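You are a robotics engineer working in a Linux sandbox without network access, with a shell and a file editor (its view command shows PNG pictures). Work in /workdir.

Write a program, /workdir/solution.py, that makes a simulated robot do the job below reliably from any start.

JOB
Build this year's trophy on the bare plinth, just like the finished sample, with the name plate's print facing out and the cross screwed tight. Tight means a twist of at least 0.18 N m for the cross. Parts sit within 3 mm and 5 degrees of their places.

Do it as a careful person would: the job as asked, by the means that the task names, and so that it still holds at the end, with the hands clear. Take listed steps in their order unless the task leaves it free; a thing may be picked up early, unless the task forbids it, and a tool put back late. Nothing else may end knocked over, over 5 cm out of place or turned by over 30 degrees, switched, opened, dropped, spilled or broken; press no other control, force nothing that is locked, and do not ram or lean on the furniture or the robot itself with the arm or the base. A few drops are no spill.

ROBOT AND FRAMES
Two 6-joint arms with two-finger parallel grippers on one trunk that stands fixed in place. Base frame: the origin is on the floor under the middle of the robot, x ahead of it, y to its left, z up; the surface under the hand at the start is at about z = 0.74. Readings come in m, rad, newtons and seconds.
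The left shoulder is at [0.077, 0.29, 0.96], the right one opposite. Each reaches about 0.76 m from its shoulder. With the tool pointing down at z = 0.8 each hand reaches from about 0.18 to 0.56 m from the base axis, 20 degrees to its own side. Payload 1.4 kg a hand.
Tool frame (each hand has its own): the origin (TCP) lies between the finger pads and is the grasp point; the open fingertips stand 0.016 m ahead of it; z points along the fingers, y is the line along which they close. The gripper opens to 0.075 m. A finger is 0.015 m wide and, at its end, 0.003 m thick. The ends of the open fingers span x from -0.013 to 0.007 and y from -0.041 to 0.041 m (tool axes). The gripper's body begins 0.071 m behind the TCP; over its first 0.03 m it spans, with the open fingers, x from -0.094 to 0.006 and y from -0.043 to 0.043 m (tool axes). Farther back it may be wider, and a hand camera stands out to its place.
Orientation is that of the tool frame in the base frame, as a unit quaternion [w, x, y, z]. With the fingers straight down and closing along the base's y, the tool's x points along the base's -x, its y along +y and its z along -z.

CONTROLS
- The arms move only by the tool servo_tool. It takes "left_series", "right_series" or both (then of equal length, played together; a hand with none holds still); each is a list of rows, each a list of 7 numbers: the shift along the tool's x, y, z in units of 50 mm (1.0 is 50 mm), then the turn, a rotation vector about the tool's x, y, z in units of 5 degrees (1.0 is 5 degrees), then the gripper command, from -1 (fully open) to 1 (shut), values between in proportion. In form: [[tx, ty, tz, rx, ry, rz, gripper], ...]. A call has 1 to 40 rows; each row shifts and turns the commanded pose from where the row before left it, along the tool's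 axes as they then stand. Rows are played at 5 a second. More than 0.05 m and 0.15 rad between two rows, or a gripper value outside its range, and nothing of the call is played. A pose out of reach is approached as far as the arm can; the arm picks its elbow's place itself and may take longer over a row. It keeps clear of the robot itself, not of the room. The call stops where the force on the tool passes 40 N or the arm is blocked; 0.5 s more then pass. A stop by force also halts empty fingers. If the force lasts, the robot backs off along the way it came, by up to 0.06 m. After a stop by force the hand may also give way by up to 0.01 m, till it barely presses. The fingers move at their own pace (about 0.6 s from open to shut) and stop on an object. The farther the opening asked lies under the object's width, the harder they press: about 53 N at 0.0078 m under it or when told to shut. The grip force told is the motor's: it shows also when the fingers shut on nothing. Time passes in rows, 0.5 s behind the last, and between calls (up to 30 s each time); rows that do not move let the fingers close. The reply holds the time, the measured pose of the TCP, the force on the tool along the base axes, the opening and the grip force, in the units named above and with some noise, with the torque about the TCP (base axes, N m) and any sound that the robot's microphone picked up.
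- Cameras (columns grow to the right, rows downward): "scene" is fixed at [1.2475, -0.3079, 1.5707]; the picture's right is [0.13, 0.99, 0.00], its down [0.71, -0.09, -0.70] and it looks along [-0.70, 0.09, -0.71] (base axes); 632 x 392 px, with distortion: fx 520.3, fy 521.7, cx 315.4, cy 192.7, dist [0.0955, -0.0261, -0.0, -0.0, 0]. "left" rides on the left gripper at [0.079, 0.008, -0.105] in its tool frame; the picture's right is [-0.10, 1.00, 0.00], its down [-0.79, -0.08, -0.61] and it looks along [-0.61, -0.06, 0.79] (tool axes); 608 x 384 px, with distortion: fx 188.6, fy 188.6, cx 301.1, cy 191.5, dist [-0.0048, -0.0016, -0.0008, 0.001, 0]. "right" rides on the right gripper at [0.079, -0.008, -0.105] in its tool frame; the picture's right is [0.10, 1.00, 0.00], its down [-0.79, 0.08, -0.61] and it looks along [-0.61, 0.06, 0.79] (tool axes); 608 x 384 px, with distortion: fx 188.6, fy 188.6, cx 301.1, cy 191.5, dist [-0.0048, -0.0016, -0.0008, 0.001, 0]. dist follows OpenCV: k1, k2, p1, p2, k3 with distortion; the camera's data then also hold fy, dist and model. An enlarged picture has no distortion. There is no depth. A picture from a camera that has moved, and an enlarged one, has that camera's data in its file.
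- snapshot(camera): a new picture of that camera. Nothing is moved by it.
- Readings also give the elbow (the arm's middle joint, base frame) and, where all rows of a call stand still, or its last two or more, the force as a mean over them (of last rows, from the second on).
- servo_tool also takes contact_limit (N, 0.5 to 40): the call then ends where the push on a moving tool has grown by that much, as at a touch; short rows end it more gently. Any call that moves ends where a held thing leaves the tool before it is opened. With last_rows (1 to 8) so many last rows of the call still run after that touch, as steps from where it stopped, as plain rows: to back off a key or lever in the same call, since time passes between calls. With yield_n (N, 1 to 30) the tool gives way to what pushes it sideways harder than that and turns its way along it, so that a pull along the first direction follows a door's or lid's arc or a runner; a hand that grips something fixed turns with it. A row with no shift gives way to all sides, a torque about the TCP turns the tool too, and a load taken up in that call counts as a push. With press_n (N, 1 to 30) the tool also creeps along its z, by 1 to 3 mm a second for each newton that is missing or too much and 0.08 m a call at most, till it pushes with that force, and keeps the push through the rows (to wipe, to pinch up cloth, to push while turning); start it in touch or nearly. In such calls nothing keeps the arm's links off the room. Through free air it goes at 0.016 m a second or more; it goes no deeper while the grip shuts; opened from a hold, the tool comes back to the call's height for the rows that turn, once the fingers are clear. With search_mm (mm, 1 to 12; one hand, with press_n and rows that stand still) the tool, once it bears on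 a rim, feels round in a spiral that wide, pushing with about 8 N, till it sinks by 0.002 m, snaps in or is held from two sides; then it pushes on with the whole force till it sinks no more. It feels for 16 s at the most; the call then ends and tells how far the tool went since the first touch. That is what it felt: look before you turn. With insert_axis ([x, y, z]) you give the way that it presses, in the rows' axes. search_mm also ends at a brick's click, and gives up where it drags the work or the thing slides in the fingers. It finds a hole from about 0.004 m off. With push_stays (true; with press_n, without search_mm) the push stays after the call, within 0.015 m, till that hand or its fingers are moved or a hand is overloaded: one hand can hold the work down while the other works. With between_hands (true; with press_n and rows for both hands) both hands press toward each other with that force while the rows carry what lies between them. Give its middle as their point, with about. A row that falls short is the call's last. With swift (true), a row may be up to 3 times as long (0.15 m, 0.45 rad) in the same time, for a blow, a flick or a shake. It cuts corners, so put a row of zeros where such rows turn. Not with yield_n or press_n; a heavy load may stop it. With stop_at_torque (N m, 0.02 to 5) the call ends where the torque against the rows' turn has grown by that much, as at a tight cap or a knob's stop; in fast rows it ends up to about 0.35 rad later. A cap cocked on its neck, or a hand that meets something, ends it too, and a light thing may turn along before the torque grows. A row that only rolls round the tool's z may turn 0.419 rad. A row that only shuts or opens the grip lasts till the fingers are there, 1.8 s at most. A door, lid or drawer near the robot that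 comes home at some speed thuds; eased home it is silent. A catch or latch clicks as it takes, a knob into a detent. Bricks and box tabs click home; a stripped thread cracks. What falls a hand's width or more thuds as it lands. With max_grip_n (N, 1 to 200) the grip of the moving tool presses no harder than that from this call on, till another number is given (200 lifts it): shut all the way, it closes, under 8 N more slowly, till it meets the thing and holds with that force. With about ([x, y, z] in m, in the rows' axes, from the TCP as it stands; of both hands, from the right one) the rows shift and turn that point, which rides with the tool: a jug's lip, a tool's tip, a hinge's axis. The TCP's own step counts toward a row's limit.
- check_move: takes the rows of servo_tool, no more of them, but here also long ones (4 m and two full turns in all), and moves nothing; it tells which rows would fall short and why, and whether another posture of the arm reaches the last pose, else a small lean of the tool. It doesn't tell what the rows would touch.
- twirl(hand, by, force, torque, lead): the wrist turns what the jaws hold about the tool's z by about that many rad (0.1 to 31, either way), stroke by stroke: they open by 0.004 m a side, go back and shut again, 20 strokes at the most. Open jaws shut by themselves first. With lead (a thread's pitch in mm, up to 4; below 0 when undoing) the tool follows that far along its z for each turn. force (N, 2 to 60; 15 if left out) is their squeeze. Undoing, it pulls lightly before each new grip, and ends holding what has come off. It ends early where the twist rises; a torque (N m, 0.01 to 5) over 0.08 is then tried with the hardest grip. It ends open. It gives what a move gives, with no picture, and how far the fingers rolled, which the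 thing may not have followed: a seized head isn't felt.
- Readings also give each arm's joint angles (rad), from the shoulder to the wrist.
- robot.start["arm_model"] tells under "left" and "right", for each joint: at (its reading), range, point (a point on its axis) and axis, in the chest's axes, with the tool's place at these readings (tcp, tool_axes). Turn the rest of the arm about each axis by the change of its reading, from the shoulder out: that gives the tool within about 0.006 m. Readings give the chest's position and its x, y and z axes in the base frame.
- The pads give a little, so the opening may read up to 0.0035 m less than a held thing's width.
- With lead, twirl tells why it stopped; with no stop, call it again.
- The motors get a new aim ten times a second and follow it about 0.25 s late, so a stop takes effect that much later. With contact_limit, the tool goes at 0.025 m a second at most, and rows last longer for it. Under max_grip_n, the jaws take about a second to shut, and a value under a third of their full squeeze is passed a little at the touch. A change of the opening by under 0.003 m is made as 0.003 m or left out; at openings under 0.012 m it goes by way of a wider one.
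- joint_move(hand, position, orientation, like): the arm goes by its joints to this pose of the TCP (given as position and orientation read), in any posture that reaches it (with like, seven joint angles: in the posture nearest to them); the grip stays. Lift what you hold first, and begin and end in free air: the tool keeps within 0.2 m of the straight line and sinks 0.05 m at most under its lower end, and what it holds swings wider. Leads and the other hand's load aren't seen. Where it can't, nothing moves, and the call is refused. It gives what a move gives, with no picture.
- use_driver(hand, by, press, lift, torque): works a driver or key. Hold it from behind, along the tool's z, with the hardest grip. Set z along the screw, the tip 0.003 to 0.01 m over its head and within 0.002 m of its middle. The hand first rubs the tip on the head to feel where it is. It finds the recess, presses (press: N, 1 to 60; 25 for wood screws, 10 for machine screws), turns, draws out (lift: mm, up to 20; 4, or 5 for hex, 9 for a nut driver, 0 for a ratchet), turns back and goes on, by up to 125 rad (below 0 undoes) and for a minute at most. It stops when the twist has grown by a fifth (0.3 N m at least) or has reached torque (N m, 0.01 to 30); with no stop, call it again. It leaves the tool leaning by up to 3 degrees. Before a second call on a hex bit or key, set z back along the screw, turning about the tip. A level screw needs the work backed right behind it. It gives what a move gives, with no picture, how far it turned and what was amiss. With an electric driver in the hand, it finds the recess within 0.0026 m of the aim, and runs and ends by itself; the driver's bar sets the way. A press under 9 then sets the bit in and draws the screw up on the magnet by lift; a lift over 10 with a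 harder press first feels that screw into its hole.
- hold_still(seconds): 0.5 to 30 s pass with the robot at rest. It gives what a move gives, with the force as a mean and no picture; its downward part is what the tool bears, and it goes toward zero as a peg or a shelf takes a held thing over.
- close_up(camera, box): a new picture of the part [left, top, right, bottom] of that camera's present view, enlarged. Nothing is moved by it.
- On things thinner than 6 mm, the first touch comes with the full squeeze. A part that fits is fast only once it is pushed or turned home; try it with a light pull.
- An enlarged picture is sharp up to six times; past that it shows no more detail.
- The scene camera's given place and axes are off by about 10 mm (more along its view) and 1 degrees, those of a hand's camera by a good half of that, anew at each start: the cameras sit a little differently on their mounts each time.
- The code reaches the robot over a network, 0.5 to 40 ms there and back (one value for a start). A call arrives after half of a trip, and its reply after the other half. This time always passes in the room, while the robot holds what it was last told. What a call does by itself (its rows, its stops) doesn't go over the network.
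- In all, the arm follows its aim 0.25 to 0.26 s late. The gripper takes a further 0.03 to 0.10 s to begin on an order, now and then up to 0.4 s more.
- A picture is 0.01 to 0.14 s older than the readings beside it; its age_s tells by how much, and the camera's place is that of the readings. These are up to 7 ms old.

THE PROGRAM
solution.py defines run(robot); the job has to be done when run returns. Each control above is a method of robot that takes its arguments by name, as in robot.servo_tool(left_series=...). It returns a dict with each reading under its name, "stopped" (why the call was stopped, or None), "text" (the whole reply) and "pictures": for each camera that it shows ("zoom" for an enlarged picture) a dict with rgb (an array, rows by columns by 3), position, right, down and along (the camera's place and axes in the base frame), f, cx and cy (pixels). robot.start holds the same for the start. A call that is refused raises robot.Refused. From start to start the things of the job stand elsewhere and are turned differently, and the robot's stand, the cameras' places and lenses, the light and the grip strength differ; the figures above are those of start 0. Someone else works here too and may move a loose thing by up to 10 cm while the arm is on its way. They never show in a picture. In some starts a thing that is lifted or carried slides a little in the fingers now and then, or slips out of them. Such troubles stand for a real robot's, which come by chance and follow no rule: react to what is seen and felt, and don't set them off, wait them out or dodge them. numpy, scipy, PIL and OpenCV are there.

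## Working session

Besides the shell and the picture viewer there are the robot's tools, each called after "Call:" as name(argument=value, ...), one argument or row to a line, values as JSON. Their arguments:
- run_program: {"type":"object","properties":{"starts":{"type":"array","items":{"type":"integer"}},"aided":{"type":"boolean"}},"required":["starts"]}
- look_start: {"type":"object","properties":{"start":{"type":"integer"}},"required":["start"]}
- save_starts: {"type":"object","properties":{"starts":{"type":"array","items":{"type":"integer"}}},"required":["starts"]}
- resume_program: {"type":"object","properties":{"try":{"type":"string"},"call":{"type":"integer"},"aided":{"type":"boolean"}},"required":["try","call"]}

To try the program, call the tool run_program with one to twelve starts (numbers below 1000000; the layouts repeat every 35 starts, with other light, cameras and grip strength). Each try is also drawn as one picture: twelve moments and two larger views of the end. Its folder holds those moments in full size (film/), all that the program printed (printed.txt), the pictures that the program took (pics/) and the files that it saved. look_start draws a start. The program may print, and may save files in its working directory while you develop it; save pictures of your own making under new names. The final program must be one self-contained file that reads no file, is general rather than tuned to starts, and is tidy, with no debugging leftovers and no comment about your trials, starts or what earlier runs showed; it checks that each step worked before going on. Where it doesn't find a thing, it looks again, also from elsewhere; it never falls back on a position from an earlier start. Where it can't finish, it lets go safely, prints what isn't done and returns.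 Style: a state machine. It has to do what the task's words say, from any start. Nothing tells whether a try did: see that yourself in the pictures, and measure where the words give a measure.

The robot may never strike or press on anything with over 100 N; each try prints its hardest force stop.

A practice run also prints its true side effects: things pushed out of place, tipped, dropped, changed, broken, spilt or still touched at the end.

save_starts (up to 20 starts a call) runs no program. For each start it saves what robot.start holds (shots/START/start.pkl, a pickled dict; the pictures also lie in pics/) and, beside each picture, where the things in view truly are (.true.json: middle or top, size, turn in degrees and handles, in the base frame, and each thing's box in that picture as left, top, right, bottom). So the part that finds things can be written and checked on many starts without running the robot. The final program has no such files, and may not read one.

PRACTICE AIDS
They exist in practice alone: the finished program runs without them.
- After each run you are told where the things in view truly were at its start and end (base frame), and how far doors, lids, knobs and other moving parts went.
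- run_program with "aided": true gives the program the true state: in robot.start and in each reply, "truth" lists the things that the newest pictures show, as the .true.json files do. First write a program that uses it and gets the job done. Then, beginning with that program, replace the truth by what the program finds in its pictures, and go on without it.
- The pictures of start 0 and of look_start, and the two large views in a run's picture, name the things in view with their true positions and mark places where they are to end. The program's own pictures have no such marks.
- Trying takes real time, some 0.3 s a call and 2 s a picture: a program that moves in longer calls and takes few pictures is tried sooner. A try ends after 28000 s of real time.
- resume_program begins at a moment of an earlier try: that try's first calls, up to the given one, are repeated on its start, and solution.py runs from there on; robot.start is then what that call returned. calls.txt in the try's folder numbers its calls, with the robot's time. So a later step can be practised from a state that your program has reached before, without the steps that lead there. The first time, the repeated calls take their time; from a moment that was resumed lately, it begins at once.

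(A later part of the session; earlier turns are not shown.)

```bash
cd /workdir; ls dev; cat mk.sh; wc -l dev/*.py
```

```text
a_geo.py
arm0.py
b_shapes.py
ba.py
c_view.py
d_body.py
e1.py
e2.py
e3.py
e4.py
e5.py
e6.py
e7.py
e8.py
e9.py
e_arm.py
f_find.py
g_job.py
kin0.py
t1.py
t10.py
t11.py
t12.py
t13.py
t14.py
t15.py
t16.py
t17.py
t18.py
t19.py
t2.py
t20.py
t21.py
t3.py
t4.py
t5.py
t6.py
t7.py
t8.py
t9.py
util.py
x_common.py
#!/bin/bash
# usage: mk.sh file...   (dev files after the library)
cd /workdir/dev && cat a_geo.py b_shapes.py c_view.py d_body.py e_arm.py $(for f in "$@"; do echo $f.py; done) > ../solution.py && python3 -m py_compile ../solution.py && rm -rf ../__pycache__
   83 dev/a_geo.py
   24 dev/arm0.py
   29 dev/b_shapes.py
   35 dev/ba.py
  213 dev/c_view.py
  128 dev/d_body.py
   25 dev/e1.py
   17 dev/e2.py
   42 dev/e3.py
   60 dev/e4.py
   24 dev/e5.py
   19 dev/e6.py
   26 dev/e7.py
   18 dev/e8.py
   27 dev/e9.py
  228 dev/e_arm.py
  107 dev/f_find.py
   95 dev/g_job.py
   38 dev/kin0.py
   24 dev/t1.py
   26 dev/t10.py
   37 dev/t11.py
   14 dev/t12.py
   53 dev/t13.py
   15 dev/t14.py
   26 dev/t15.py
   12 dev/t16.py
   11 dev/t17.py
    7 dev/t18.py
   10 dev/t19.py
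   26 dev/t2.py
   20 dev/t20.py
   24 dev/t21.py
    5 dev/t3.py
   11 dev/t4.py
   26 dev/t5.py
   18 dev/t6.py
   18 dev/t7.py
   23 dev/t8.py
   41 dev/t9.py
   15 dev/util.py
   16 dev/x_common.py
 1716 total
```

```bash
cd /workdir; cat dev/a_geo.py dev/b_shapes.py dev/c_view.py
```

```text
import numpy as np
import cv2
from scipy.optimize import least_squares
from scipy.spatial.transform import Rotation

MM = 0.001
DEG = np.pi / 180
UP = np.array([0.0, 0.0, 1.0])


# ---------------------------------------------------------------- geometry

def turn(vector):
    """Rotation matrix of a rotation vector."""
    return cv2.Rodrigues(np.asarray(vector, float))[0]


def turn_vector(matrix):
    return Rotation.from_matrix(matrix).as_rotvec()


def pose(rotation=None, position=(0, 0, 0)):
    result = np.eye(4)
    if rotation is not None:
        result[:3, :3] = rotation
    result[:3, 3] = position
    return result


def standing(x, y, z, yaw=0.0):
    return pose(turn([0, 0, yaw]), (x, y, z))


def inverse(frame):
    return pose(frame[:3, :3].T, -frame[:3, :3].T @ frame[:3, 3])


def apply(frame, points):
    return np.asarray(points, float) @ frame[:3, :3].T + frame[:3, 3]


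def shifted(frame, shift):
    return pose(frame[:3, :3], frame[:3, 3] + shift)


def unit(vector):
    return np.asarray(vector, float) / np.linalg.norm(vector)


def wrap(angle):
    return (angle + np.pi) % (2 * np.pi) - np.pi


def angle_between(a, b):
    return float(np.arccos(np.clip(unit(a) @ unit(b), -1, 1)))


def bearing(vector):
    return float(np.arctan2(vector[1], vector[0]))


def level(heading):
    return np.array([np.cos(heading), np.sin(heading), 0.0])


def leaning(heading, lean):
    """Tool axes with a level closing line and the fingers leaning from straight down toward the heading."""
    return turn([0, 0, heading]) @ turn([0, -lean, 0]) @ np.diag([-1.0, 1.0, -1.0])


def circle(radius, height, count=40):
    angles = np.arange(count) * 2 * np.pi / count
    return np.c_[radius * np.cos(angles), radius * np.sin(angles), np.full(count, height)]


def block(xs, ys, zs):
    return np.array([[x, y, z] for x in xs for y in ys for z in zs]) * MM


def lathe(profile):
    """Convex slices of a turned shape, from (radius, height) pairs in mm."""
    return [np.vstack([circle(*a), circle(*b)]) * MM for a, b in zip(profile, profile[1:]) if b[1] > a[1]]

PROFILES = {
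    "round foot": [(29, 0), (29, 7), (26, 7), (26, 11), (17, 13), (6, 14)],
    "large ring": [(23, 0), (23, 7), (16, 9), (6, 10)],
    "cone": [(20, 0), (19.5, 5), (17.5, 10), (15.5, 15), (14, 20), (13.5, 26)],
    "medium ring": [(17, 0), (17, 7), (12, 9), (6, 10)],
    "stem": [(13, 0), (12.5, 6), (11, 13), (9.8, 20), (9.2, 27), (9, 34)],
    "small ring": [(12, 0), (12, 7.5), (9, 9.2), (6, 10)],
    "collar": [(18, 0), (18, 8), (12, 11), (6, 13)],
    "neck": [(8.5, 0), (8.5, 15)],
    "crown": [(11, 0), (12, 6), (14.5, 12), (17, 18), (17.5, 24), (12, 28), (6, 31)],
}

# The plinth's frame: origin on its top face at the rod, x away from the slot.
PLINTH_HEIGHT, ROD_LENGTH, ROD_RADIUS, SLOT_X = 30 * MM, 169 * MM, 4 * MM, -60 * MM
PLINTH_BLOCK = [block((-73, 57), (-60, 60), (-29, 0))]
PLINTH_FACE = [block((-73, 57), (-60, 60), (-0.01, 0))]
SLOT_RIM = [block((-64.6, -55.4), (-38.3, 38.3), (0, 0.2))]
SLOT = [block((-62.1, -57.9), (-36, 36), (0.1, 0.2))]
ROD = lathe([(4, 0), (4, 163)])
ROD_TIP = lathe([(3.9, 163), (3.9, 166.5), (3.2, 169)])

FINGER_SECTIONS = [(16, -4.1, 2.8), (1.8, -16.8, 5.25), (-11.3, -24.6, 7.55), (-35, -38.3, 17.3), (-71, -60, 30)]


def fingers(opening):
    """Convex pieces of both fingers in the tool's frame, from sections of (z, least x, thickness)."""
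    half = opening / MM / 2
    return [np.vstack([block((low, 7), (side * half, side * (half + thick)), (z,)) for z, low, thick in pair])
            for pair in zip(FINGER_SECTIONS, FINGER_SECTIONS[1:]) for side in (-1, 1)]

# ---------------------------------------------------------------- pictures

class View:
    """An enlarged (distortion-free) picture, its lens and its material maps."""

    def __init__(self, picture, camera=None, table_colour=None):
        self.camera = camera
        self.rgb = picture["rgb"].astype(np.float32)
        self.height, self.width = self.rgb.shape[:2]
        self.focal = picture["f"]
        self.centre = np.array([picture["cx"], picture["cy"]])
        logs = np.log(cv2.GaussianBlur(self.rgb, (0, 0), 0.9) + 6.0)
        green, blue, light = logs[..., 1] - logs[..., 0], logs[..., 2] - logs[..., 1], logs[..., 1]
        reddish = (green < -0.42) & (blue > -0.5) & (logs[..., 0] > 3.7)
        if reddish.mean() > 0.15 or table_colour is None:
            table_colour = [float(np.median(m[reddish])) for m in (green, blue, light)] if reddish.any() \
                else [-0.68, -0.12, 4.2]
        self.table_colour = table_colour
        green, blue, light = (m - c for m, c in zip((green, blue, light), table_colour))
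        brass = ramp(-blue, 0.25, 0.55)
        grey = ramp(green, 0.17, 0.37) * (1 - brass)
        bright = ramp(light, 0.15, 0.45)
        self.maps = {"brass": brass, "grey": grey, "white": grey * ramp(light, 0.0, 0.3),
                     "dark": np.maximum(grey * (1 - bright), ramp(-light, 0.45, 0.8)),
                     "table": (1 - brass) * (1 - grey)}

    def project(self, points):
        return points[..., :2] / np.maximum(points[..., 2:], 0.005) * self.focal + self.centre

    def ray(self, pixel):
        return np.r_[(np.asarray(pixel) - self.centre) / self.focal, 1.0]

    def on_plane(self, pixel, height):
        """Where the ray through a pixel meets a level plane; far away if it does not."""
        ray = self.camera[:3, :3] @ self.ray(pixel)
        return self.camera[:3, 3] + ray * (height - self.camera[2, 3]) / min(ray[2], -0.02)

    def contains(self, pixels, margin=0.0):
        return np.all((pixels > margin) & (pixels < [self.width - 1 - margin, self.height - 1 - margin]), axis=-1)

    def across(self, image, pixels, normals, offsets):
        """Samples of an image along the normals through the pixels."""
        at = (pixels[:, None] + offsets[None, :, None] * normals[:, None]).astype(np.float32)
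        return cv2.remap(image, at[..., 0], at[..., 1], cv2.INTER_LINEAR, borderMode=cv2.BORDER_REPLICATE)

    def material_edges(self, pixels, normals, material, reach):
        """Offsets at which a material ends along each normal, and how clearly it does."""
        band = int(np.clip(reach // 2, 2, 6))
        offsets = np.arange(-reach - band, reach + band) + 0.5
        sums = np.cumsum(np.pad(self.across(self.maps[material], pixels, normals, offsets), ((0, 0), (1, 0))), 1)
        step = (2 * sums[:, band:-band] - sums[:, :-2 * band] - sums[:, 2 * band:]) / band
        places = np.arange(-reach, reach + 1)
        best = np.argmax(step * (1 - 0.3 * np.abs(places) / reach), 1)
        return places[best].astype(float), step[np.arange(len(best)), best]

    def colour_edges(self, pixels, normals, reach):
        """Sub-pixel offsets of the strongest colour step along each normal, and its clarity."""
        offsets = np.arange(-reach - 2, reach + 2.01, 0.5)
        colours = self.across(self.rgb, pixels, normals, offsets)
        smooth = (colours[:, :-2] + colours[:, 1:-1] + colours[:, 2:]) / 3
        step = np.linalg.norm(smooth[:, 4:] - smooth[:, :-4], axis=2)
        places = offsets[3:-3]
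        best = 1 + np.argmax((step * (1 - 0.4 * np.abs(places) / reach))[:, 1:-1], 1)
        before, peak, after = (step[np.arange(len(best)), best + k] for k in (-1, 0, 1))
        fraction = np.clip((before - after) / np.minimum(2 * (before - 2 * peak + after), -1e-3), -1, 1)
        return places[best] + 0.5 * fraction, np.clip((peak - 4) / 16, 0, 1)


def ramp(values, low, high):
    return np.clip((values - low) / (high - low), 0, 1).astype(np.float32)


def hull_of(view, points):
    """Indices and pixels of the convex outline of camera-frame points, with its outward normals."""
    pixels = view.project(points)
    order = cv2.convexHull(pixels.astype(np.float32), returnPoints=False, clockwise=False).ravel()
    sides = np.roll(pixels[order], -1, 0) - pixels[order]
    lengths = np.maximum(np.linalg.norm(sides, axis=1), 1e-9)
    return order, pixels[order], np.c_[sides[:, 1], -sides[:, 0]] / lengths[:, None], lengths


def within(hull, pixels, margin=0.0):
    _, corners, normals, _ = hull
    return np.all(pixels @ normals.T - np.sum(corners * normals, 1) < margin, axis=1)


def outline(view, pieces, frame, covers=(), spacing=3.0):
    """Points on the visible silhouette of a union of convex pieces (in their own frame) and their normals.

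    frame takes the pieces into the camera's frame; covers are pieces that hide them, already in that frame.
    """
    placed = [apply(frame, piece) for piece in pieces]
    hulls = [hull_of(view, points) for points in placed]
    points, normals, owners = [], [], []
    for index, (piece, (order, _, outward, lengths)) in enumerate(zip(pieces, hulls)):
        ends = np.cumsum(lengths)
        at = np.arange(0.5, ends[-1], max(spacing, ends[-1] / 600))
        side = np.searchsorted(ends, at)
        share = (1 - (ends[side] - at) / lengths[side])[:, None]
        points.append(piece[order[side]] * (1 - share) + piece[np.roll(order, -1)[side]] * share)
        normals.append(outward[side])
        owners.append(np.full(len(at), index))
    points, normals, owners = np.vstack(points), np.vstack(normals), np.concatenate(owners)
    pixels = view.project(apply(frame, points))
    keep = view.contains(pixels, 3)
    for index, hull in enumerate(hulls):
        keep &= (owners == index) | ~within(hull, pixels + 0.3 * normals)
    for cover in covers:
        keep &= ~within(hull_of(view, cover), pixels, 2 + view.focal * 0.004)
    return points[keep], normals[keep]


def blobs(mask, least):
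    """The mask of each connected patch that has at least so many pixels."""
    count, labels, stats, _ = cv2.connectedComponentsWithStats(mask.astype(np.uint8))
    return [labels == index for index in range(1, count) if stats[index, cv2.CC_STAT_AREA] >= least]


def grown(mask, by):
    size = 2 * abs(by) + 1
    return (cv2.dilate if by > 0 else cv2.erode)(mask.astype(np.uint8), np.ones((size, size), np.uint8)) > 0


def centroid(mask):
    return np.array([columns.mean(), rows.mean()])


def silhouette(view, pieces, frame):
    mask = np.zeros((view.height, view.width), np.uint8)
    for piece in pieces:
        corners = np.clip(hull_of(view, apply(frame, piece))[1], -4000, 4000)
        cv2.fillConvexPoly(mask, np.round(corners * 8).astype(np.int32), 1, shift=3)
    return mask > 0


def sighted(view, features, frame, angle):
    """Swings a guessed pose about the camera, by at most an angle, to where its outline best meets its material.

    Returns how well it meets there, and that pose.
    """
    reach = int(np.clip(angle * view.focal, 4, 400))
    step = max(1, reach // 40)
    shifts = np.arange(-(reach // step), reach // step + 1)
    total = np.zeros((len(shifts), len(shifts)))
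    for pieces, material in features:
        small = cv2.resize(view.maps[material], None, fx=1 / step, fy=1 / step, interpolation=cv2.INTER_AREA)
        margin = len(shifts) // 2
        mask = np.zeros(np.array(small.shape) + 2 * margin, np.uint8)
        for piece in pieces:
            corners = np.clip(hull_of(view, apply(frame, piece))[1] / step + margin, -4000, 4000)
            cv2.fillConvexPoly(mask, np.round(corners * 8).astype(np.int32), 1, shift=3)
        ring = np.ones((7, 7), np.uint8)
        inner, outer = mask - cv2.erode(mask, ring), cv2.dilate(mask, ring) - mask
        template = (inner / max(inner.sum(), 1) - outer / max(outer.sum(), 1)).astype(np.float32)
        total += cv2.matchTemplate(np.pad(small - 0.5, 2 * margin), template, cv2.TM_CCORR)
    total *= 1 - 0.25 * np.hypot(*np.meshgrid(shifts, shifts)) * step / reach
    row, column = np.unravel_index(np.argmax(total), total.shape)
    middle = np.clip(view.project(apply(frame, np.vstack(features[0][0]).mean(0))), 0, [view.width, view.height])
    before, after = unit(view.ray(middle)), unit(view.ray(middle + step * shifts[[column, row]]))
    return total.max() / len(features), pose(turn(np.cross(before, after))) @ frame


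class Fit:
    """A shape's pose in the camera's frame, fitted to the edges in one or more views from one place.

    features: (view, convex pieces, material or None, covers) for each outline that is to be matched.
    spread: how far the guess may be off, along and about the shape's own axes.
    """

    def __init__(self, features, guess, spread, reaches=(24, 12, 6, -3, -2)):
        self.frame, self.support, self.error = guess, 0.0, np.inf
        self.covariance = np.diag(np.square(spread))
        change = np.zeros(6)
        for reach in reaches:
            matches = [self.match(*feature, reach) for feature in features]
            if sum(np.count_nonzero(match[-1] > 0.3) for match in matches) < 12:
                self.support = 0.0
                return
            for _ in range(4):
                slopes, misses, weights = (np.concatenate(part) for part in
                                           zip(*(self.linearise(*match) for match in matches)))
                scale = max(0.6, abs(reach) / 4)
                trust = weights / (1 + (misses / scale) ** 2) ** 2 / (2.5 * scale) ** 2
                information = (slopes.T * trust) @ slopes + np.diag(1 / np.square(spread))
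                change += np.linalg.solve(information, (slopes.T * trust) @ misses - change / np.square(spread))
                self.frame = guess @ pose(turn(change[3:]), change[:3])
        self.covariance = np.linalg.inv(information)
        close = (np.abs(misses) < 1.2) & (weights > 0.3)
        self.support = float(close.mean())
        self.error = float(np.sqrt(np.mean(misses[close] ** 2))) if close.any() else np.inf

    def match(self, view, pieces, material, covers, reach):
        """Positive reaches look for the end of the material, negative ones for the exact colour step."""
        points, normals = outline(view, pieces, self.frame, covers)
        pixels = view.project(apply(self.frame, points))
        if not len(points):
            offsets = weights = np.zeros(0)
        elif reach > 0 and material:
            offsets, weights = view.material_edges(pixels, normals, material, reach)
            weights = np.where(weights > 0.3, weights, 0.0)
        else:
            offsets, weights = view.colour_edges(pixels, normals, abs(reach))
        return view, points, normals, pixels + offsets[:, None] * normals, weights

    def linearise(self, view, points, normals, targets, weights):
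        seen = apply(self.frame, points)
        depth = np.maximum(seen[:, 2:], 0.005)
        along = view.focal / depth * np.c_[normals, -np.sum(normals * seen[:, :2], 1) / depth[:, 0]]
        along = along @ self.frame[:3, :3]
        return np.c_[along, np.cross(points, along)], np.sum((targets - view.project(seen)) * normals, 1), weights
```

```bash
cd /workdir; cat dev/d_body.py dev/e_arm.py
```

```text
# ---------------------------------------------------------------- the arms' geometry

MOVING = [0, 1, 3, 4, 5, 6]                    # the third of the seven listed joints is rigid
STRAIGHT = np.array([0, 0, np.pi / 2, 0, np.pi / 2, 0])      # upper arm upright, forearm and tool ahead
WIDEST = 75 * MM
FINGER_OUTLINE = np.array([(7, 16), (-6, 16), (-48, -35), (-96, -54), (-96, -71), (7, -71)]) * MM    # tool x, z
FINGER_CORNER = np.array([7, 0, 16]) * MM      # the lowest point of a leaning finger


def spin(axis, angles):
    """Rotation matrices about one axis, for an array of angles."""
    skew = np.cross(np.eye(3), axis)
    return np.eye(3) + np.sin(angles)[..., None, None] * skew + (1 - np.cos(angles))[..., None, None] * (skew @ skew)


class Linkage:
    """Forward and inverse kinematics of one arm."""

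    def __init__(self, model, chest):
        self.zero = np.array(model["at"])[MOVING]
        self.limits = np.array(model["range"])[MOVING]
        self.points = np.array(model["point"])[MOVING] + chest
        self.axes = np.array([unit(axis) for axis in np.array(model["axis"])[MOVING]])
        self.tool = pose(Rotation.from_matrix(np.array(model["tool_axes"]).T).as_matrix(), model["tcp"] + chest)
        self.tool, self.points, self.axes = self.chain(STRAIGHT)
        self.zero = STRAIGHT
        self.base = self.points[0]
        self.wrist = np.array([self.points[4, 0], self.points[5, 1], self.points[5, 2]])
        self.wrist_in_tool = apply(inverse(self.tool), self.wrist)

    def chain(self, joints):
        """Tool pose, joint points and joint axes for one posture or an array of them."""
        joints = np.asarray(joints, float)
        rotation = np.broadcast_to(np.eye(3), joints.shape[:-1] + (3, 3))
        shift = np.zeros(joints.shape[:-1] + (3,))
        points, axes = [], []
        for index, (point, axis) in enumerate(zip(self.points, self.axes)):
            points.append(rotation @ point + shift)
            axes.append(rotation @ axis)
            rotation = rotation @ spin(axis, joints[..., index] - self.zero[index])
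            shift = points[-1] - rotation @ point
        tool = np.zeros(joints.shape[:-1] + (4, 4))
        tool[..., :3, :] = rotation @ self.tool[:3]
        tool[..., :3, 3] += shift
        tool[..., 3, 3] = 1
        return tool, np.stack(points, -2), np.stack(axes, -2)

    def forward(self, joints):
        return self.chain(joints)[0]

    def jacobian(self, joints, point=None):
        """Shift of a point of the hand (the TCP by default) and turn of the hand, per turn of each joint."""
        tool, points, axes = self.chain(joints)
        return np.vstack([np.cross(axes, (tool[:3, 3] if point is None else point) - points).T, axes.T])

    def backward(self, tools):
        """The elbow-up posture for one tool pose or an array of them; NaN where the arm is too short."""
        rotation = tools[..., :3, :3]
        wrist = rotation @ self.wrist_in_tool + tools[..., :3, 3] - self.base
        swing = np.arctan2(wrist[..., 1], wrist[..., 0])
        local = spin(UP, -swing) @ rotation
        yaw = np.arcsin(np.clip(local[..., 1, 2], -1, 1))
        pitch = np.arctan2(-local[..., 2, 2], local[..., 0, 2])
        roll = np.arctan2(-local[..., 1, 0], local[..., 1, 1])
        shoulder, upper, fore = (v[0] + 1j * v[2] for v in np.diff(self.points[:4], axis=0))
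        target = (np.hypot(wrist[..., 0], wrist[..., 1]) + 1j * wrist[..., 2] - shoulder
                  - (self.wrist[0] - self.points[3, 0]) * np.exp(-1j * pitch))
        cosine = (np.abs(target) ** 2 + abs(upper) ** 2 - abs(fore) ** 2) / (2 * np.abs(target) * abs(upper))
        rise = np.angle(target) + np.arccos(np.where(np.abs(cosine) < 0.995, cosine, np.nan))
        first = np.angle(upper) - rise
        second = np.angle(fore) - np.angle(target - abs(upper) * np.exp(1j * rise))
        turns = np.stack([swing, first, second - first, pitch - second, yaw, -roll], -1)
        return STRAIGHT + turns * np.sign(self.axes[np.arange(6), [2, 1, 1, 1, 2, 0]])

    def shoulder_load(self, joints):
        """Roughly the torque of the arm's own weight about its shoulder."""
        tool, points, _ = self.chain(joints)
        lever = 10.3 * points[..., 2, :] + 13.7 * points[..., 3, :] + 5.4 * tool[..., :3, 3] - 29.4 * points[..., 1, :]
        return np.hypot(lever[..., 0], lever[..., 1])

    def slack(self, joints):
        """How far a posture keeps from the joints' ends; negative if it is out of reach."""
        margins = np.minimum(joints - self.limits[:, 0], self.limits[:, 1] - joints) - [0, 0, 0, 0, 0.3, 0]
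        return np.nan_to_num(margins.min(-1), nan=-1.0)


def hand_spheres(opening):
    """Spheres (tool x, y, z and radius) that fill the fingers, the gripper's body and its camera."""
    spheres = []
    for side in (-1, 1):
        for x, z in ((5, 14), (-4, 14), (4, 3), (-12, 3), (3, -12), (-22, -10), (0, -28), (-20, -28), (-36, -26),
                     (-3, -48), (-26, -48), (-52, -48), (-2, -64), (-30, -64), (-60, -64), (-86, -64)):
            radius = np.interp(z, (-64, 14), (11, 2))
            spheres.append((x, side * (opening / MM / 2 + np.interp(z, (-64, 14), (20, 2))), z, radius))
    spheres += [(x, y, -79, 16) for x in (-8, -32, -58, -82) for y in (-30, 0, 30)]
    spheres += [(-44, 0, z, 32) for z in (-115, -145, -175)] + [(-82, 0, -103, 16)]
    spheres += [(x, 0, -124, 9) for x in (0, 15, 30, 45, 60)] + [(88, y, -124, 17) for y in (-7, 7)]
    return np.array(spheres) * MM


def arm_spheres(linkage, joints, opening, load=None):
    """Centres (one set for each posture) and radii of spheres that fill the hand, its load and the arm."""
    tool, points, axes = linkage.chain(np.atleast_2d(joints))
    local = hand_spheres(opening) if load is None else np.vstack([hand_spheres(opening), load])
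    centres = [local[:, :3] @ tool[:, :3, :3].swapaxes(1, 2) + tool[:, None, :3, 3]]
    outward = axes[:, 4] * np.sign(linkage.axes[4, 2])
    centres.append(np.stack([points[:, 4] + 0.022 * outward, points[:, 3] + 0.02 * outward], 1))
    for start, end, shares in ((3, 2, (0.2, 0.4, 0.6, 0.8, 1.0)), (2, 1, (0.3, 0.55))):
        centres.append(np.stack([points[:, start] + s * (points[:, end] - points[:, start]) for s in shares], 1))
    return np.concatenate(centres, 1), np.r_[local[:, 3], 0.052, 0.056, np.full(7, 0.05)]


def prism(x, y, top, length=0.0, width=0.0, yaw=0.0, radius=0.0):
    """An upright obstacle: a box, a cylinder or a box with round corners."""
    return np.array([x, y, top, length / 2, width / 2, yaw, radius])


def distances(prisms, centres):
    """Distance of each centre to the nearest prism."""
    x, y, top, half_length, half_width, yaw, radius = np.asarray(prisms).T
    dx, dy = centres[..., 0, None] - x, centres[..., 1, None] - y
    along = np.abs(dx * np.cos(yaw) + dy * np.sin(yaw)) - half_length
    across = np.abs(dy * np.cos(yaw) - dx * np.sin(yaw)) - half_width
    side = np.hypot(np.maximum(along, 0), np.maximum(across, 0)) + np.minimum(np.maximum(along, across), 0) - radius
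    above = centres[..., 2, None] - top
    return (np.hypot(np.maximum(side, 0), np.maximum(above, 0)) + np.minimum(np.maximum(side, above), 0)).min(-1)


# ---------------------------------------------------------------- one arm

OWN_BODY = [prism(0.045, 0, 0.85, 0.255, 0.86), prism(-0.01, 0, 2.0, radius=0.04),
            prism(0.06, 0.3, 1.0, radius=0.05), prism(0.06, -0.3, 1.0, radius=0.05)]
OTHER_HAND = np.array([(-10, 0, -15, 60), (-44, 0, -80, 90), (-44, 0, -170, 60), (70, 0, -124, 45)]) * MM
DEAD_BAND = np.array([5, 5, 14, 15, 11, 11]) * 0.001        # how far each motor trails its aim, by friction
LOADED_BAND = np.array([0, 1.9, 0, 0, 0, 0]) * 0.001        # more of that for each N m on the shoulder
SAG = np.array([0, 0, -6, 1, 0, 0]) * 0.001                 # how far the aim has to lead against gravity
PLAY = np.array([3.3, 1.5, 0.6, 0.4, 2.3, 1.2]) * 0.001     # how far each link trails its motor
SHOTS=[];TAG=['']
SCATTER = np.array([1, 2, 2, 2, 1.5, 1.5]) * 0.001          # how unsure the size of a small step is
JOINT_SETS = [np.array([bool(code >> bit & 1) for bit in range(6)]) for code in range(1, 64)]


class Trouble(Exception):
    """A step did not work; the state machine decides how to go on."""


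def camera_pose(picture):
    axes = np.c_[picture["right"], picture["down"], picture["along"]]
    return pose(Rotation.from_matrix(axes).as_matrix(), picture["position"])


class Arm:
    """Moves one arm through postures and takes pictures with its camera.

    Postures are true joint angles; motors and aim are angles as the robot reads and commands them.
    """

    def __init__(self, robot, side):
        start = robot.start
        self.robot, self.side = robot, side
        self.linkage = Linkage(start["arm_model"][side], np.array(start["chest position"]))
        self.offsets = np.zeros(6)      # true angles less read angles
        self.links = np.array(start[side + "_joint angles"])[MOVING]
        self.read(start)
        self.aim = self.motors.copy()
        self.grip = -1.0
        self.load = self.other = None
        picture = start["pictures"][side]
        self.lens = picture["f"], np.array([picture["cx"], picture["cy"]]), np.array(picture["rgb"].shape[1::-1])
        self.mount = inverse(self.linkage.forward(self.motors)) @ camera_pose(picture)
        self.table_colour = None

    def read(self, reply):
        """Takes in a reply. The finely read TCP sharpens the coarsely read joint angles."""
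        motors = np.array(reply[self.side + "_joint angles"])[MOVING]
        slopes = self.linkage.jacobian(motors)[:3]
        miss = reply[self.side + "_position"] - self.linkage.forward(motors)[:3, 3]
        self.motors = motors + slopes.T @ np.linalg.solve(slopes @ slopes.T + 0.01 * np.eye(3), miss)
        self.links = np.clip(self.links, self.motors - PLAY, self.motors + PLAY)
        self.opening = reply[self.side + "_gripper_width"]
        self.force = np.array(reply[self.side + "_contact_force"])
        self.reply = reply

    @property
    def joints(self):
        return self.links + self.offsets

    @property
    def tool(self):
        return self.linkage.forward(self.joints)

    @property
    def camera(self):
        return self.tool @ self.mount

    def posture(self, tools):
        return self.linkage.backward(tools)

    def play(self, aims, **options):
        """Plays one row for each aim. Returns why the robot stopped short, or None."""
        for first in range(0, len(aims), 40):
            batch = np.array(aims[first:first + 40])
            tools = self.linkage.forward(np.vstack([self.aim, batch]))
            steps = [inverse(a) @ b for a, b in zip(tools, tools[1:])]
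            rows = [[*(step[:3, 3] / 0.05), *(turn_vector(step[:3, :3]) / (5 * DEG)), self.grip] for step in steps]
            reply = self.robot.servo_tool(**{self.side + "_series": np.array(rows).tolist()}, **options)
            self.read(reply)
            self.aim = batch[-1]
            if reply["stopped"] or "commanded pose is now" in reply["text"]:
                self.aim = self.motors.copy()
                return reply["stopped"] or "short"
        return None

    def paced(self, corners, stride):
        """Postures along a chain of postures, at most a stride apart, starting and ending gently."""
        fine = np.vstack([np.linspace(a, b, 12, endpoint=False) for a, b in zip(corners, corners[1:])] + [corners[-1]])
        tools = self.linkage.forward(fine)
        shifts = np.linalg.norm(np.diff(tools[:, :3, 3], axis=0), axis=1)
        turns = np.linalg.norm(np.diff(tools[:, :3, :3], axis=0), axis=(1, 2)) / np.sqrt(2)
        cost = np.r_[0, np.cumsum(np.max([shifts / stride, turns / min(0.12, 5 * stride),
                                          np.abs(np.diff(fine, axis=0)).max(1) / 0.16], 0) + 1e-9)]
        count = int(np.ceil(cost[-1]))
        weights = np.ones(count) if count < 4 else np.r_[0.3, 0.7, np.ones(count - 1), 0.6, 0.3, 0.1]
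        marks = np.cumsum(weights) / weights.sum() * cost[-1]
        return np.stack([np.interp(marks, cost, fine[:, k]) for k in range(6)], 1)

    def move(self, postures, stride=0.028, extra=0.0, **options):
        """Goes through the postures, each motor's aim leading by its friction, and ends with the aims at ease."""
        path = self.paced(np.vstack([self.joints, postures]), stride)
        bands = DEAD_BAND + PLAY + extra + LOADED_BAND * self.linkage.shoulder_load(path)[:, None]
        reached, aim, ways, aims = self.joints, self.aim, np.zeros(6), []
        for posture, band in zip(path, bands):
            moves = np.abs(posture - reached) > 0.001
            ways = np.where(moves, np.sign(posture - reached), ways)
            reached = np.where(moves, posture, reached)
            aim = np.where(moves, posture + ways * band + SAG - self.offsets, aim)
            aims.append(aim)
        self.links = np.where(ways, reached - self.offsets - ways, self.links)
        stopped = self.play(aims, **options)
        return stopped or self.play([self.links + SAG])

    def settle(self, goal, tolerance, point=(0, 0, 0), tries=12):
        """Nudges single joints until a point of the hand and the hand's turn are within tolerance of the goal."""
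        tolerance = np.r_[tolerance, np.full(3, 0.02)]
        extra = np.zeros(6)
        for count in range(tries):
            tool, before = self.tool, self.joints
            miss = np.r_[apply(goal, point) - apply(tool, point), turn_vector(goal[:3, :3] @ tool[:3, :3].T)] / tolerance
            if np.linalg.norm(miss[:3]) < 1 and np.linalg.norm(miss[3:]) < 1.5:
                return count
            slopes = self.linkage.jacobian(before, apply(tool, point)) / tolerance[:, None]
            options = []
            for used in JOINT_SETS:
                step = np.zeros(6)
                step[used] = np.linalg.lstsq(slopes[:, used], miss, rcond=None)[0]
                scatter = np.sum(np.square(slopes * SCATTER * used))
                options.append((np.sum(np.square(miss - slopes @ step)) + scatter, step))
            step = min(options, key=lambda option: option[0])[1]
            if self.move(before + np.sign(step) * np.maximum(np.abs(step), 0.0015), 0.01, extra):
                break
            short = np.sign(step) * (step - (self.joints - before))
            extra += np.clip(0.6 * short, -0.003, 0.003)
        return -1

    def set_opening(self, opening, **options):
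        self.grip = float(np.clip(1 - 2 * opening / WIDEST, -1, 1))
        self.play([self.aim] * 3, **options)

    def clearance(self, postures, obstacles, opening=None):
        """Least distance of arm, hand and load to the obstacles, for each posture."""
        centres, radii = arm_spheres(self.linkage, postures, self.opening if opening is None else opening, self.load)
        others = OWN_BODY[:2] + [min(OWN_BODY[2:], key=lambda body: body[1] * self.linkage.base[1])]
        gaps = distances(list(obstacles) + others, centres) - radii
        gaps[:, :-7] = np.minimum(gaps[:, :-7], distances(OWN_BODY[2:], centres[:, :-7]) - radii[:-7])
        tool, points, _ = self.other.linkage.chain(self.other.joints)
        balls = np.vstack([apply(tool, OTHER_HAND[:, :3]), points[2:5], points[2:4].mean(0)])
        apart = np.linalg.norm(centres[:, :, None] - balls, axis=3) - np.r_[OTHER_HAND[:, 3], np.full(4, 0.07)]
        return np.minimum(gaps, apart.min(2) - radii).min(1)

    def sees(self, postures, points, obstacles=()):
        """For each posture: are all the points in the picture, hidden neither by the hand nor by an obstacle?"""
        cameras = self.linkage.forward(np.atleast_2d(postures)) @ self.mount
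        local = (points - cameras[:, None, :3, 3]) @ cameras[:, :3, :3]
        focal, centre, size = self.lens
        pixels = local[..., :2] / np.maximum(local[..., 2:], 0.01) * focal + centre
        seen = np.all((pixels > 10) & (pixels < size - 10), axis=(1, 2))
        spheres = hand_spheres(self.opening)[:-7]
        rays = local[seen] / np.linalg.norm(local[seen], axis=2, keepdims=True)
        centres = apply(inverse(self.mount), spheres[:, :3])
        beside = np.sqrt(np.maximum(np.sum(centres ** 2, 1) - np.maximum(rays @ centres.T, 0) ** 2, 0))
        seen[seen] = np.all(beside > spheres[:, 3] + 0.004, axis=(1, 2))
        if len(obstacles) and seen.any():
            shares = np.linspace(0.03, 0.9, 30)[:, None, None, None] ** 1.5
            seen[seen] = distances(obstacles, points + shares * (cameras[seen, None, :3, 3] - points)).min((0, 2)) > 0
        return seen

    def route(self, goal, obstacles, margin=0.03):
        """Postures that lead to the goal well clear of the obstacles; the margin is less only near both ends."""
        start = self.joints
        ends = self.linkage.forward(np.array([start, goal]))[:, :3, 3]
        at_ends = self.clearance([start, goal], obstacles)

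        def passable(a, b):
            line = np.linspace(a, b, 3 + int(np.abs(a - b).max() / 0.04))
            away = np.linalg.norm(self.linkage.forward(line)[:, None, :3, 3] - ends, axis=2)
            needed = np.minimum(margin, (at_ends - 0.003 + 0.15 * away).min(1))
            return np.all(self.clearance(line, obstacles) > needed)

        def raised(joints, by):
            return np.maximum(joints - [0, by, 0, 0, 0, 0], self.linkage.limits[:, 0] + 0.05)

        def lifted(joints, by):
            above = self.linkage.backward(shifted(self.linkage.forward(joints), by * UP))
            return above if self.linkage.slack(above) > 0.03 else raised(joints, 2 * by)

        if passable(start, goal):
            return [goal]
        exits, entries = ([end] + [lifted(end, by) for by in (0.06, 0.13, 0.22)] + [raised(end, by) for by in (0.5, 0.8)]
                          for end in (start, goal))
        random = np.random.default_rng(0)
        for attempt in range(12):
            exits = [q for q in exits if self.linkage.slack(q) > 0.02 and passable(start, q)] + [start]
            entries = [q for q in entries if self.linkage.slack(q) > 0.02 and passable(q, goal)] + [goal]
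            pairs = sorted(((a, b) for a in exits for b in entries),
                           key=lambda pair: np.linalg.norm(np.diff([start, *pair, goal], axis=0), axis=1).sum())
            for a, b in pairs[:60]:
                if passable(a, b):
                    return [a, b, goal]
            exits, entries = ([raised(end, 0.4) + random.normal(0, 0.3, 6) for _ in range(10)] for end in (start, goal))
        raise Trouble("no clear way for the %s arm" % self.side)

    def go(self, goal, obstacles):
        stopped = self.move(self.route(goal, obstacles))
        if stopped:
            raise Trouble("the %s arm was stopped on its way (%s)" % (self.side, stopped))

    def look(self, points, border=1.25, most=6.0):
        """An enlarged view that takes in the given points."""
        box = zoom_box(self.lens, apply(inverse(self.camera), points), border, most)
        picture = self.robot.close_up(camera=self.side, box=box)["pictures"]["zoom"]
        view = View(picture, self.camera, self.table_colour)
        self.table_colour = view.table_colour
        view.picture = picture
        SHOTS.append(dict(pic=picture,side=self.side,links=self.links,camera=self.camera,mount=self.mount,w=self.opening,tag=list(TAG)))
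        return view


def zoom_box(lens, points, border, most):
    focal, centre, size = lens
    pixels = np.atleast_2d(points)[:, :2] / np.maximum(np.atleast_2d(points)[:, 2:], 0.01) * focal + centre
    low, high = np.clip(pixels.min(0), 0, size), np.clip(pixels.max(0), 0, size)
    half = size / 2 * np.clip(border * np.max((high - low) / size), 1 / most, 0.98)
    middle = np.clip((low + high) / 2, half, size - half)
    return np.r_[middle - half, middle + half].tolist()
```

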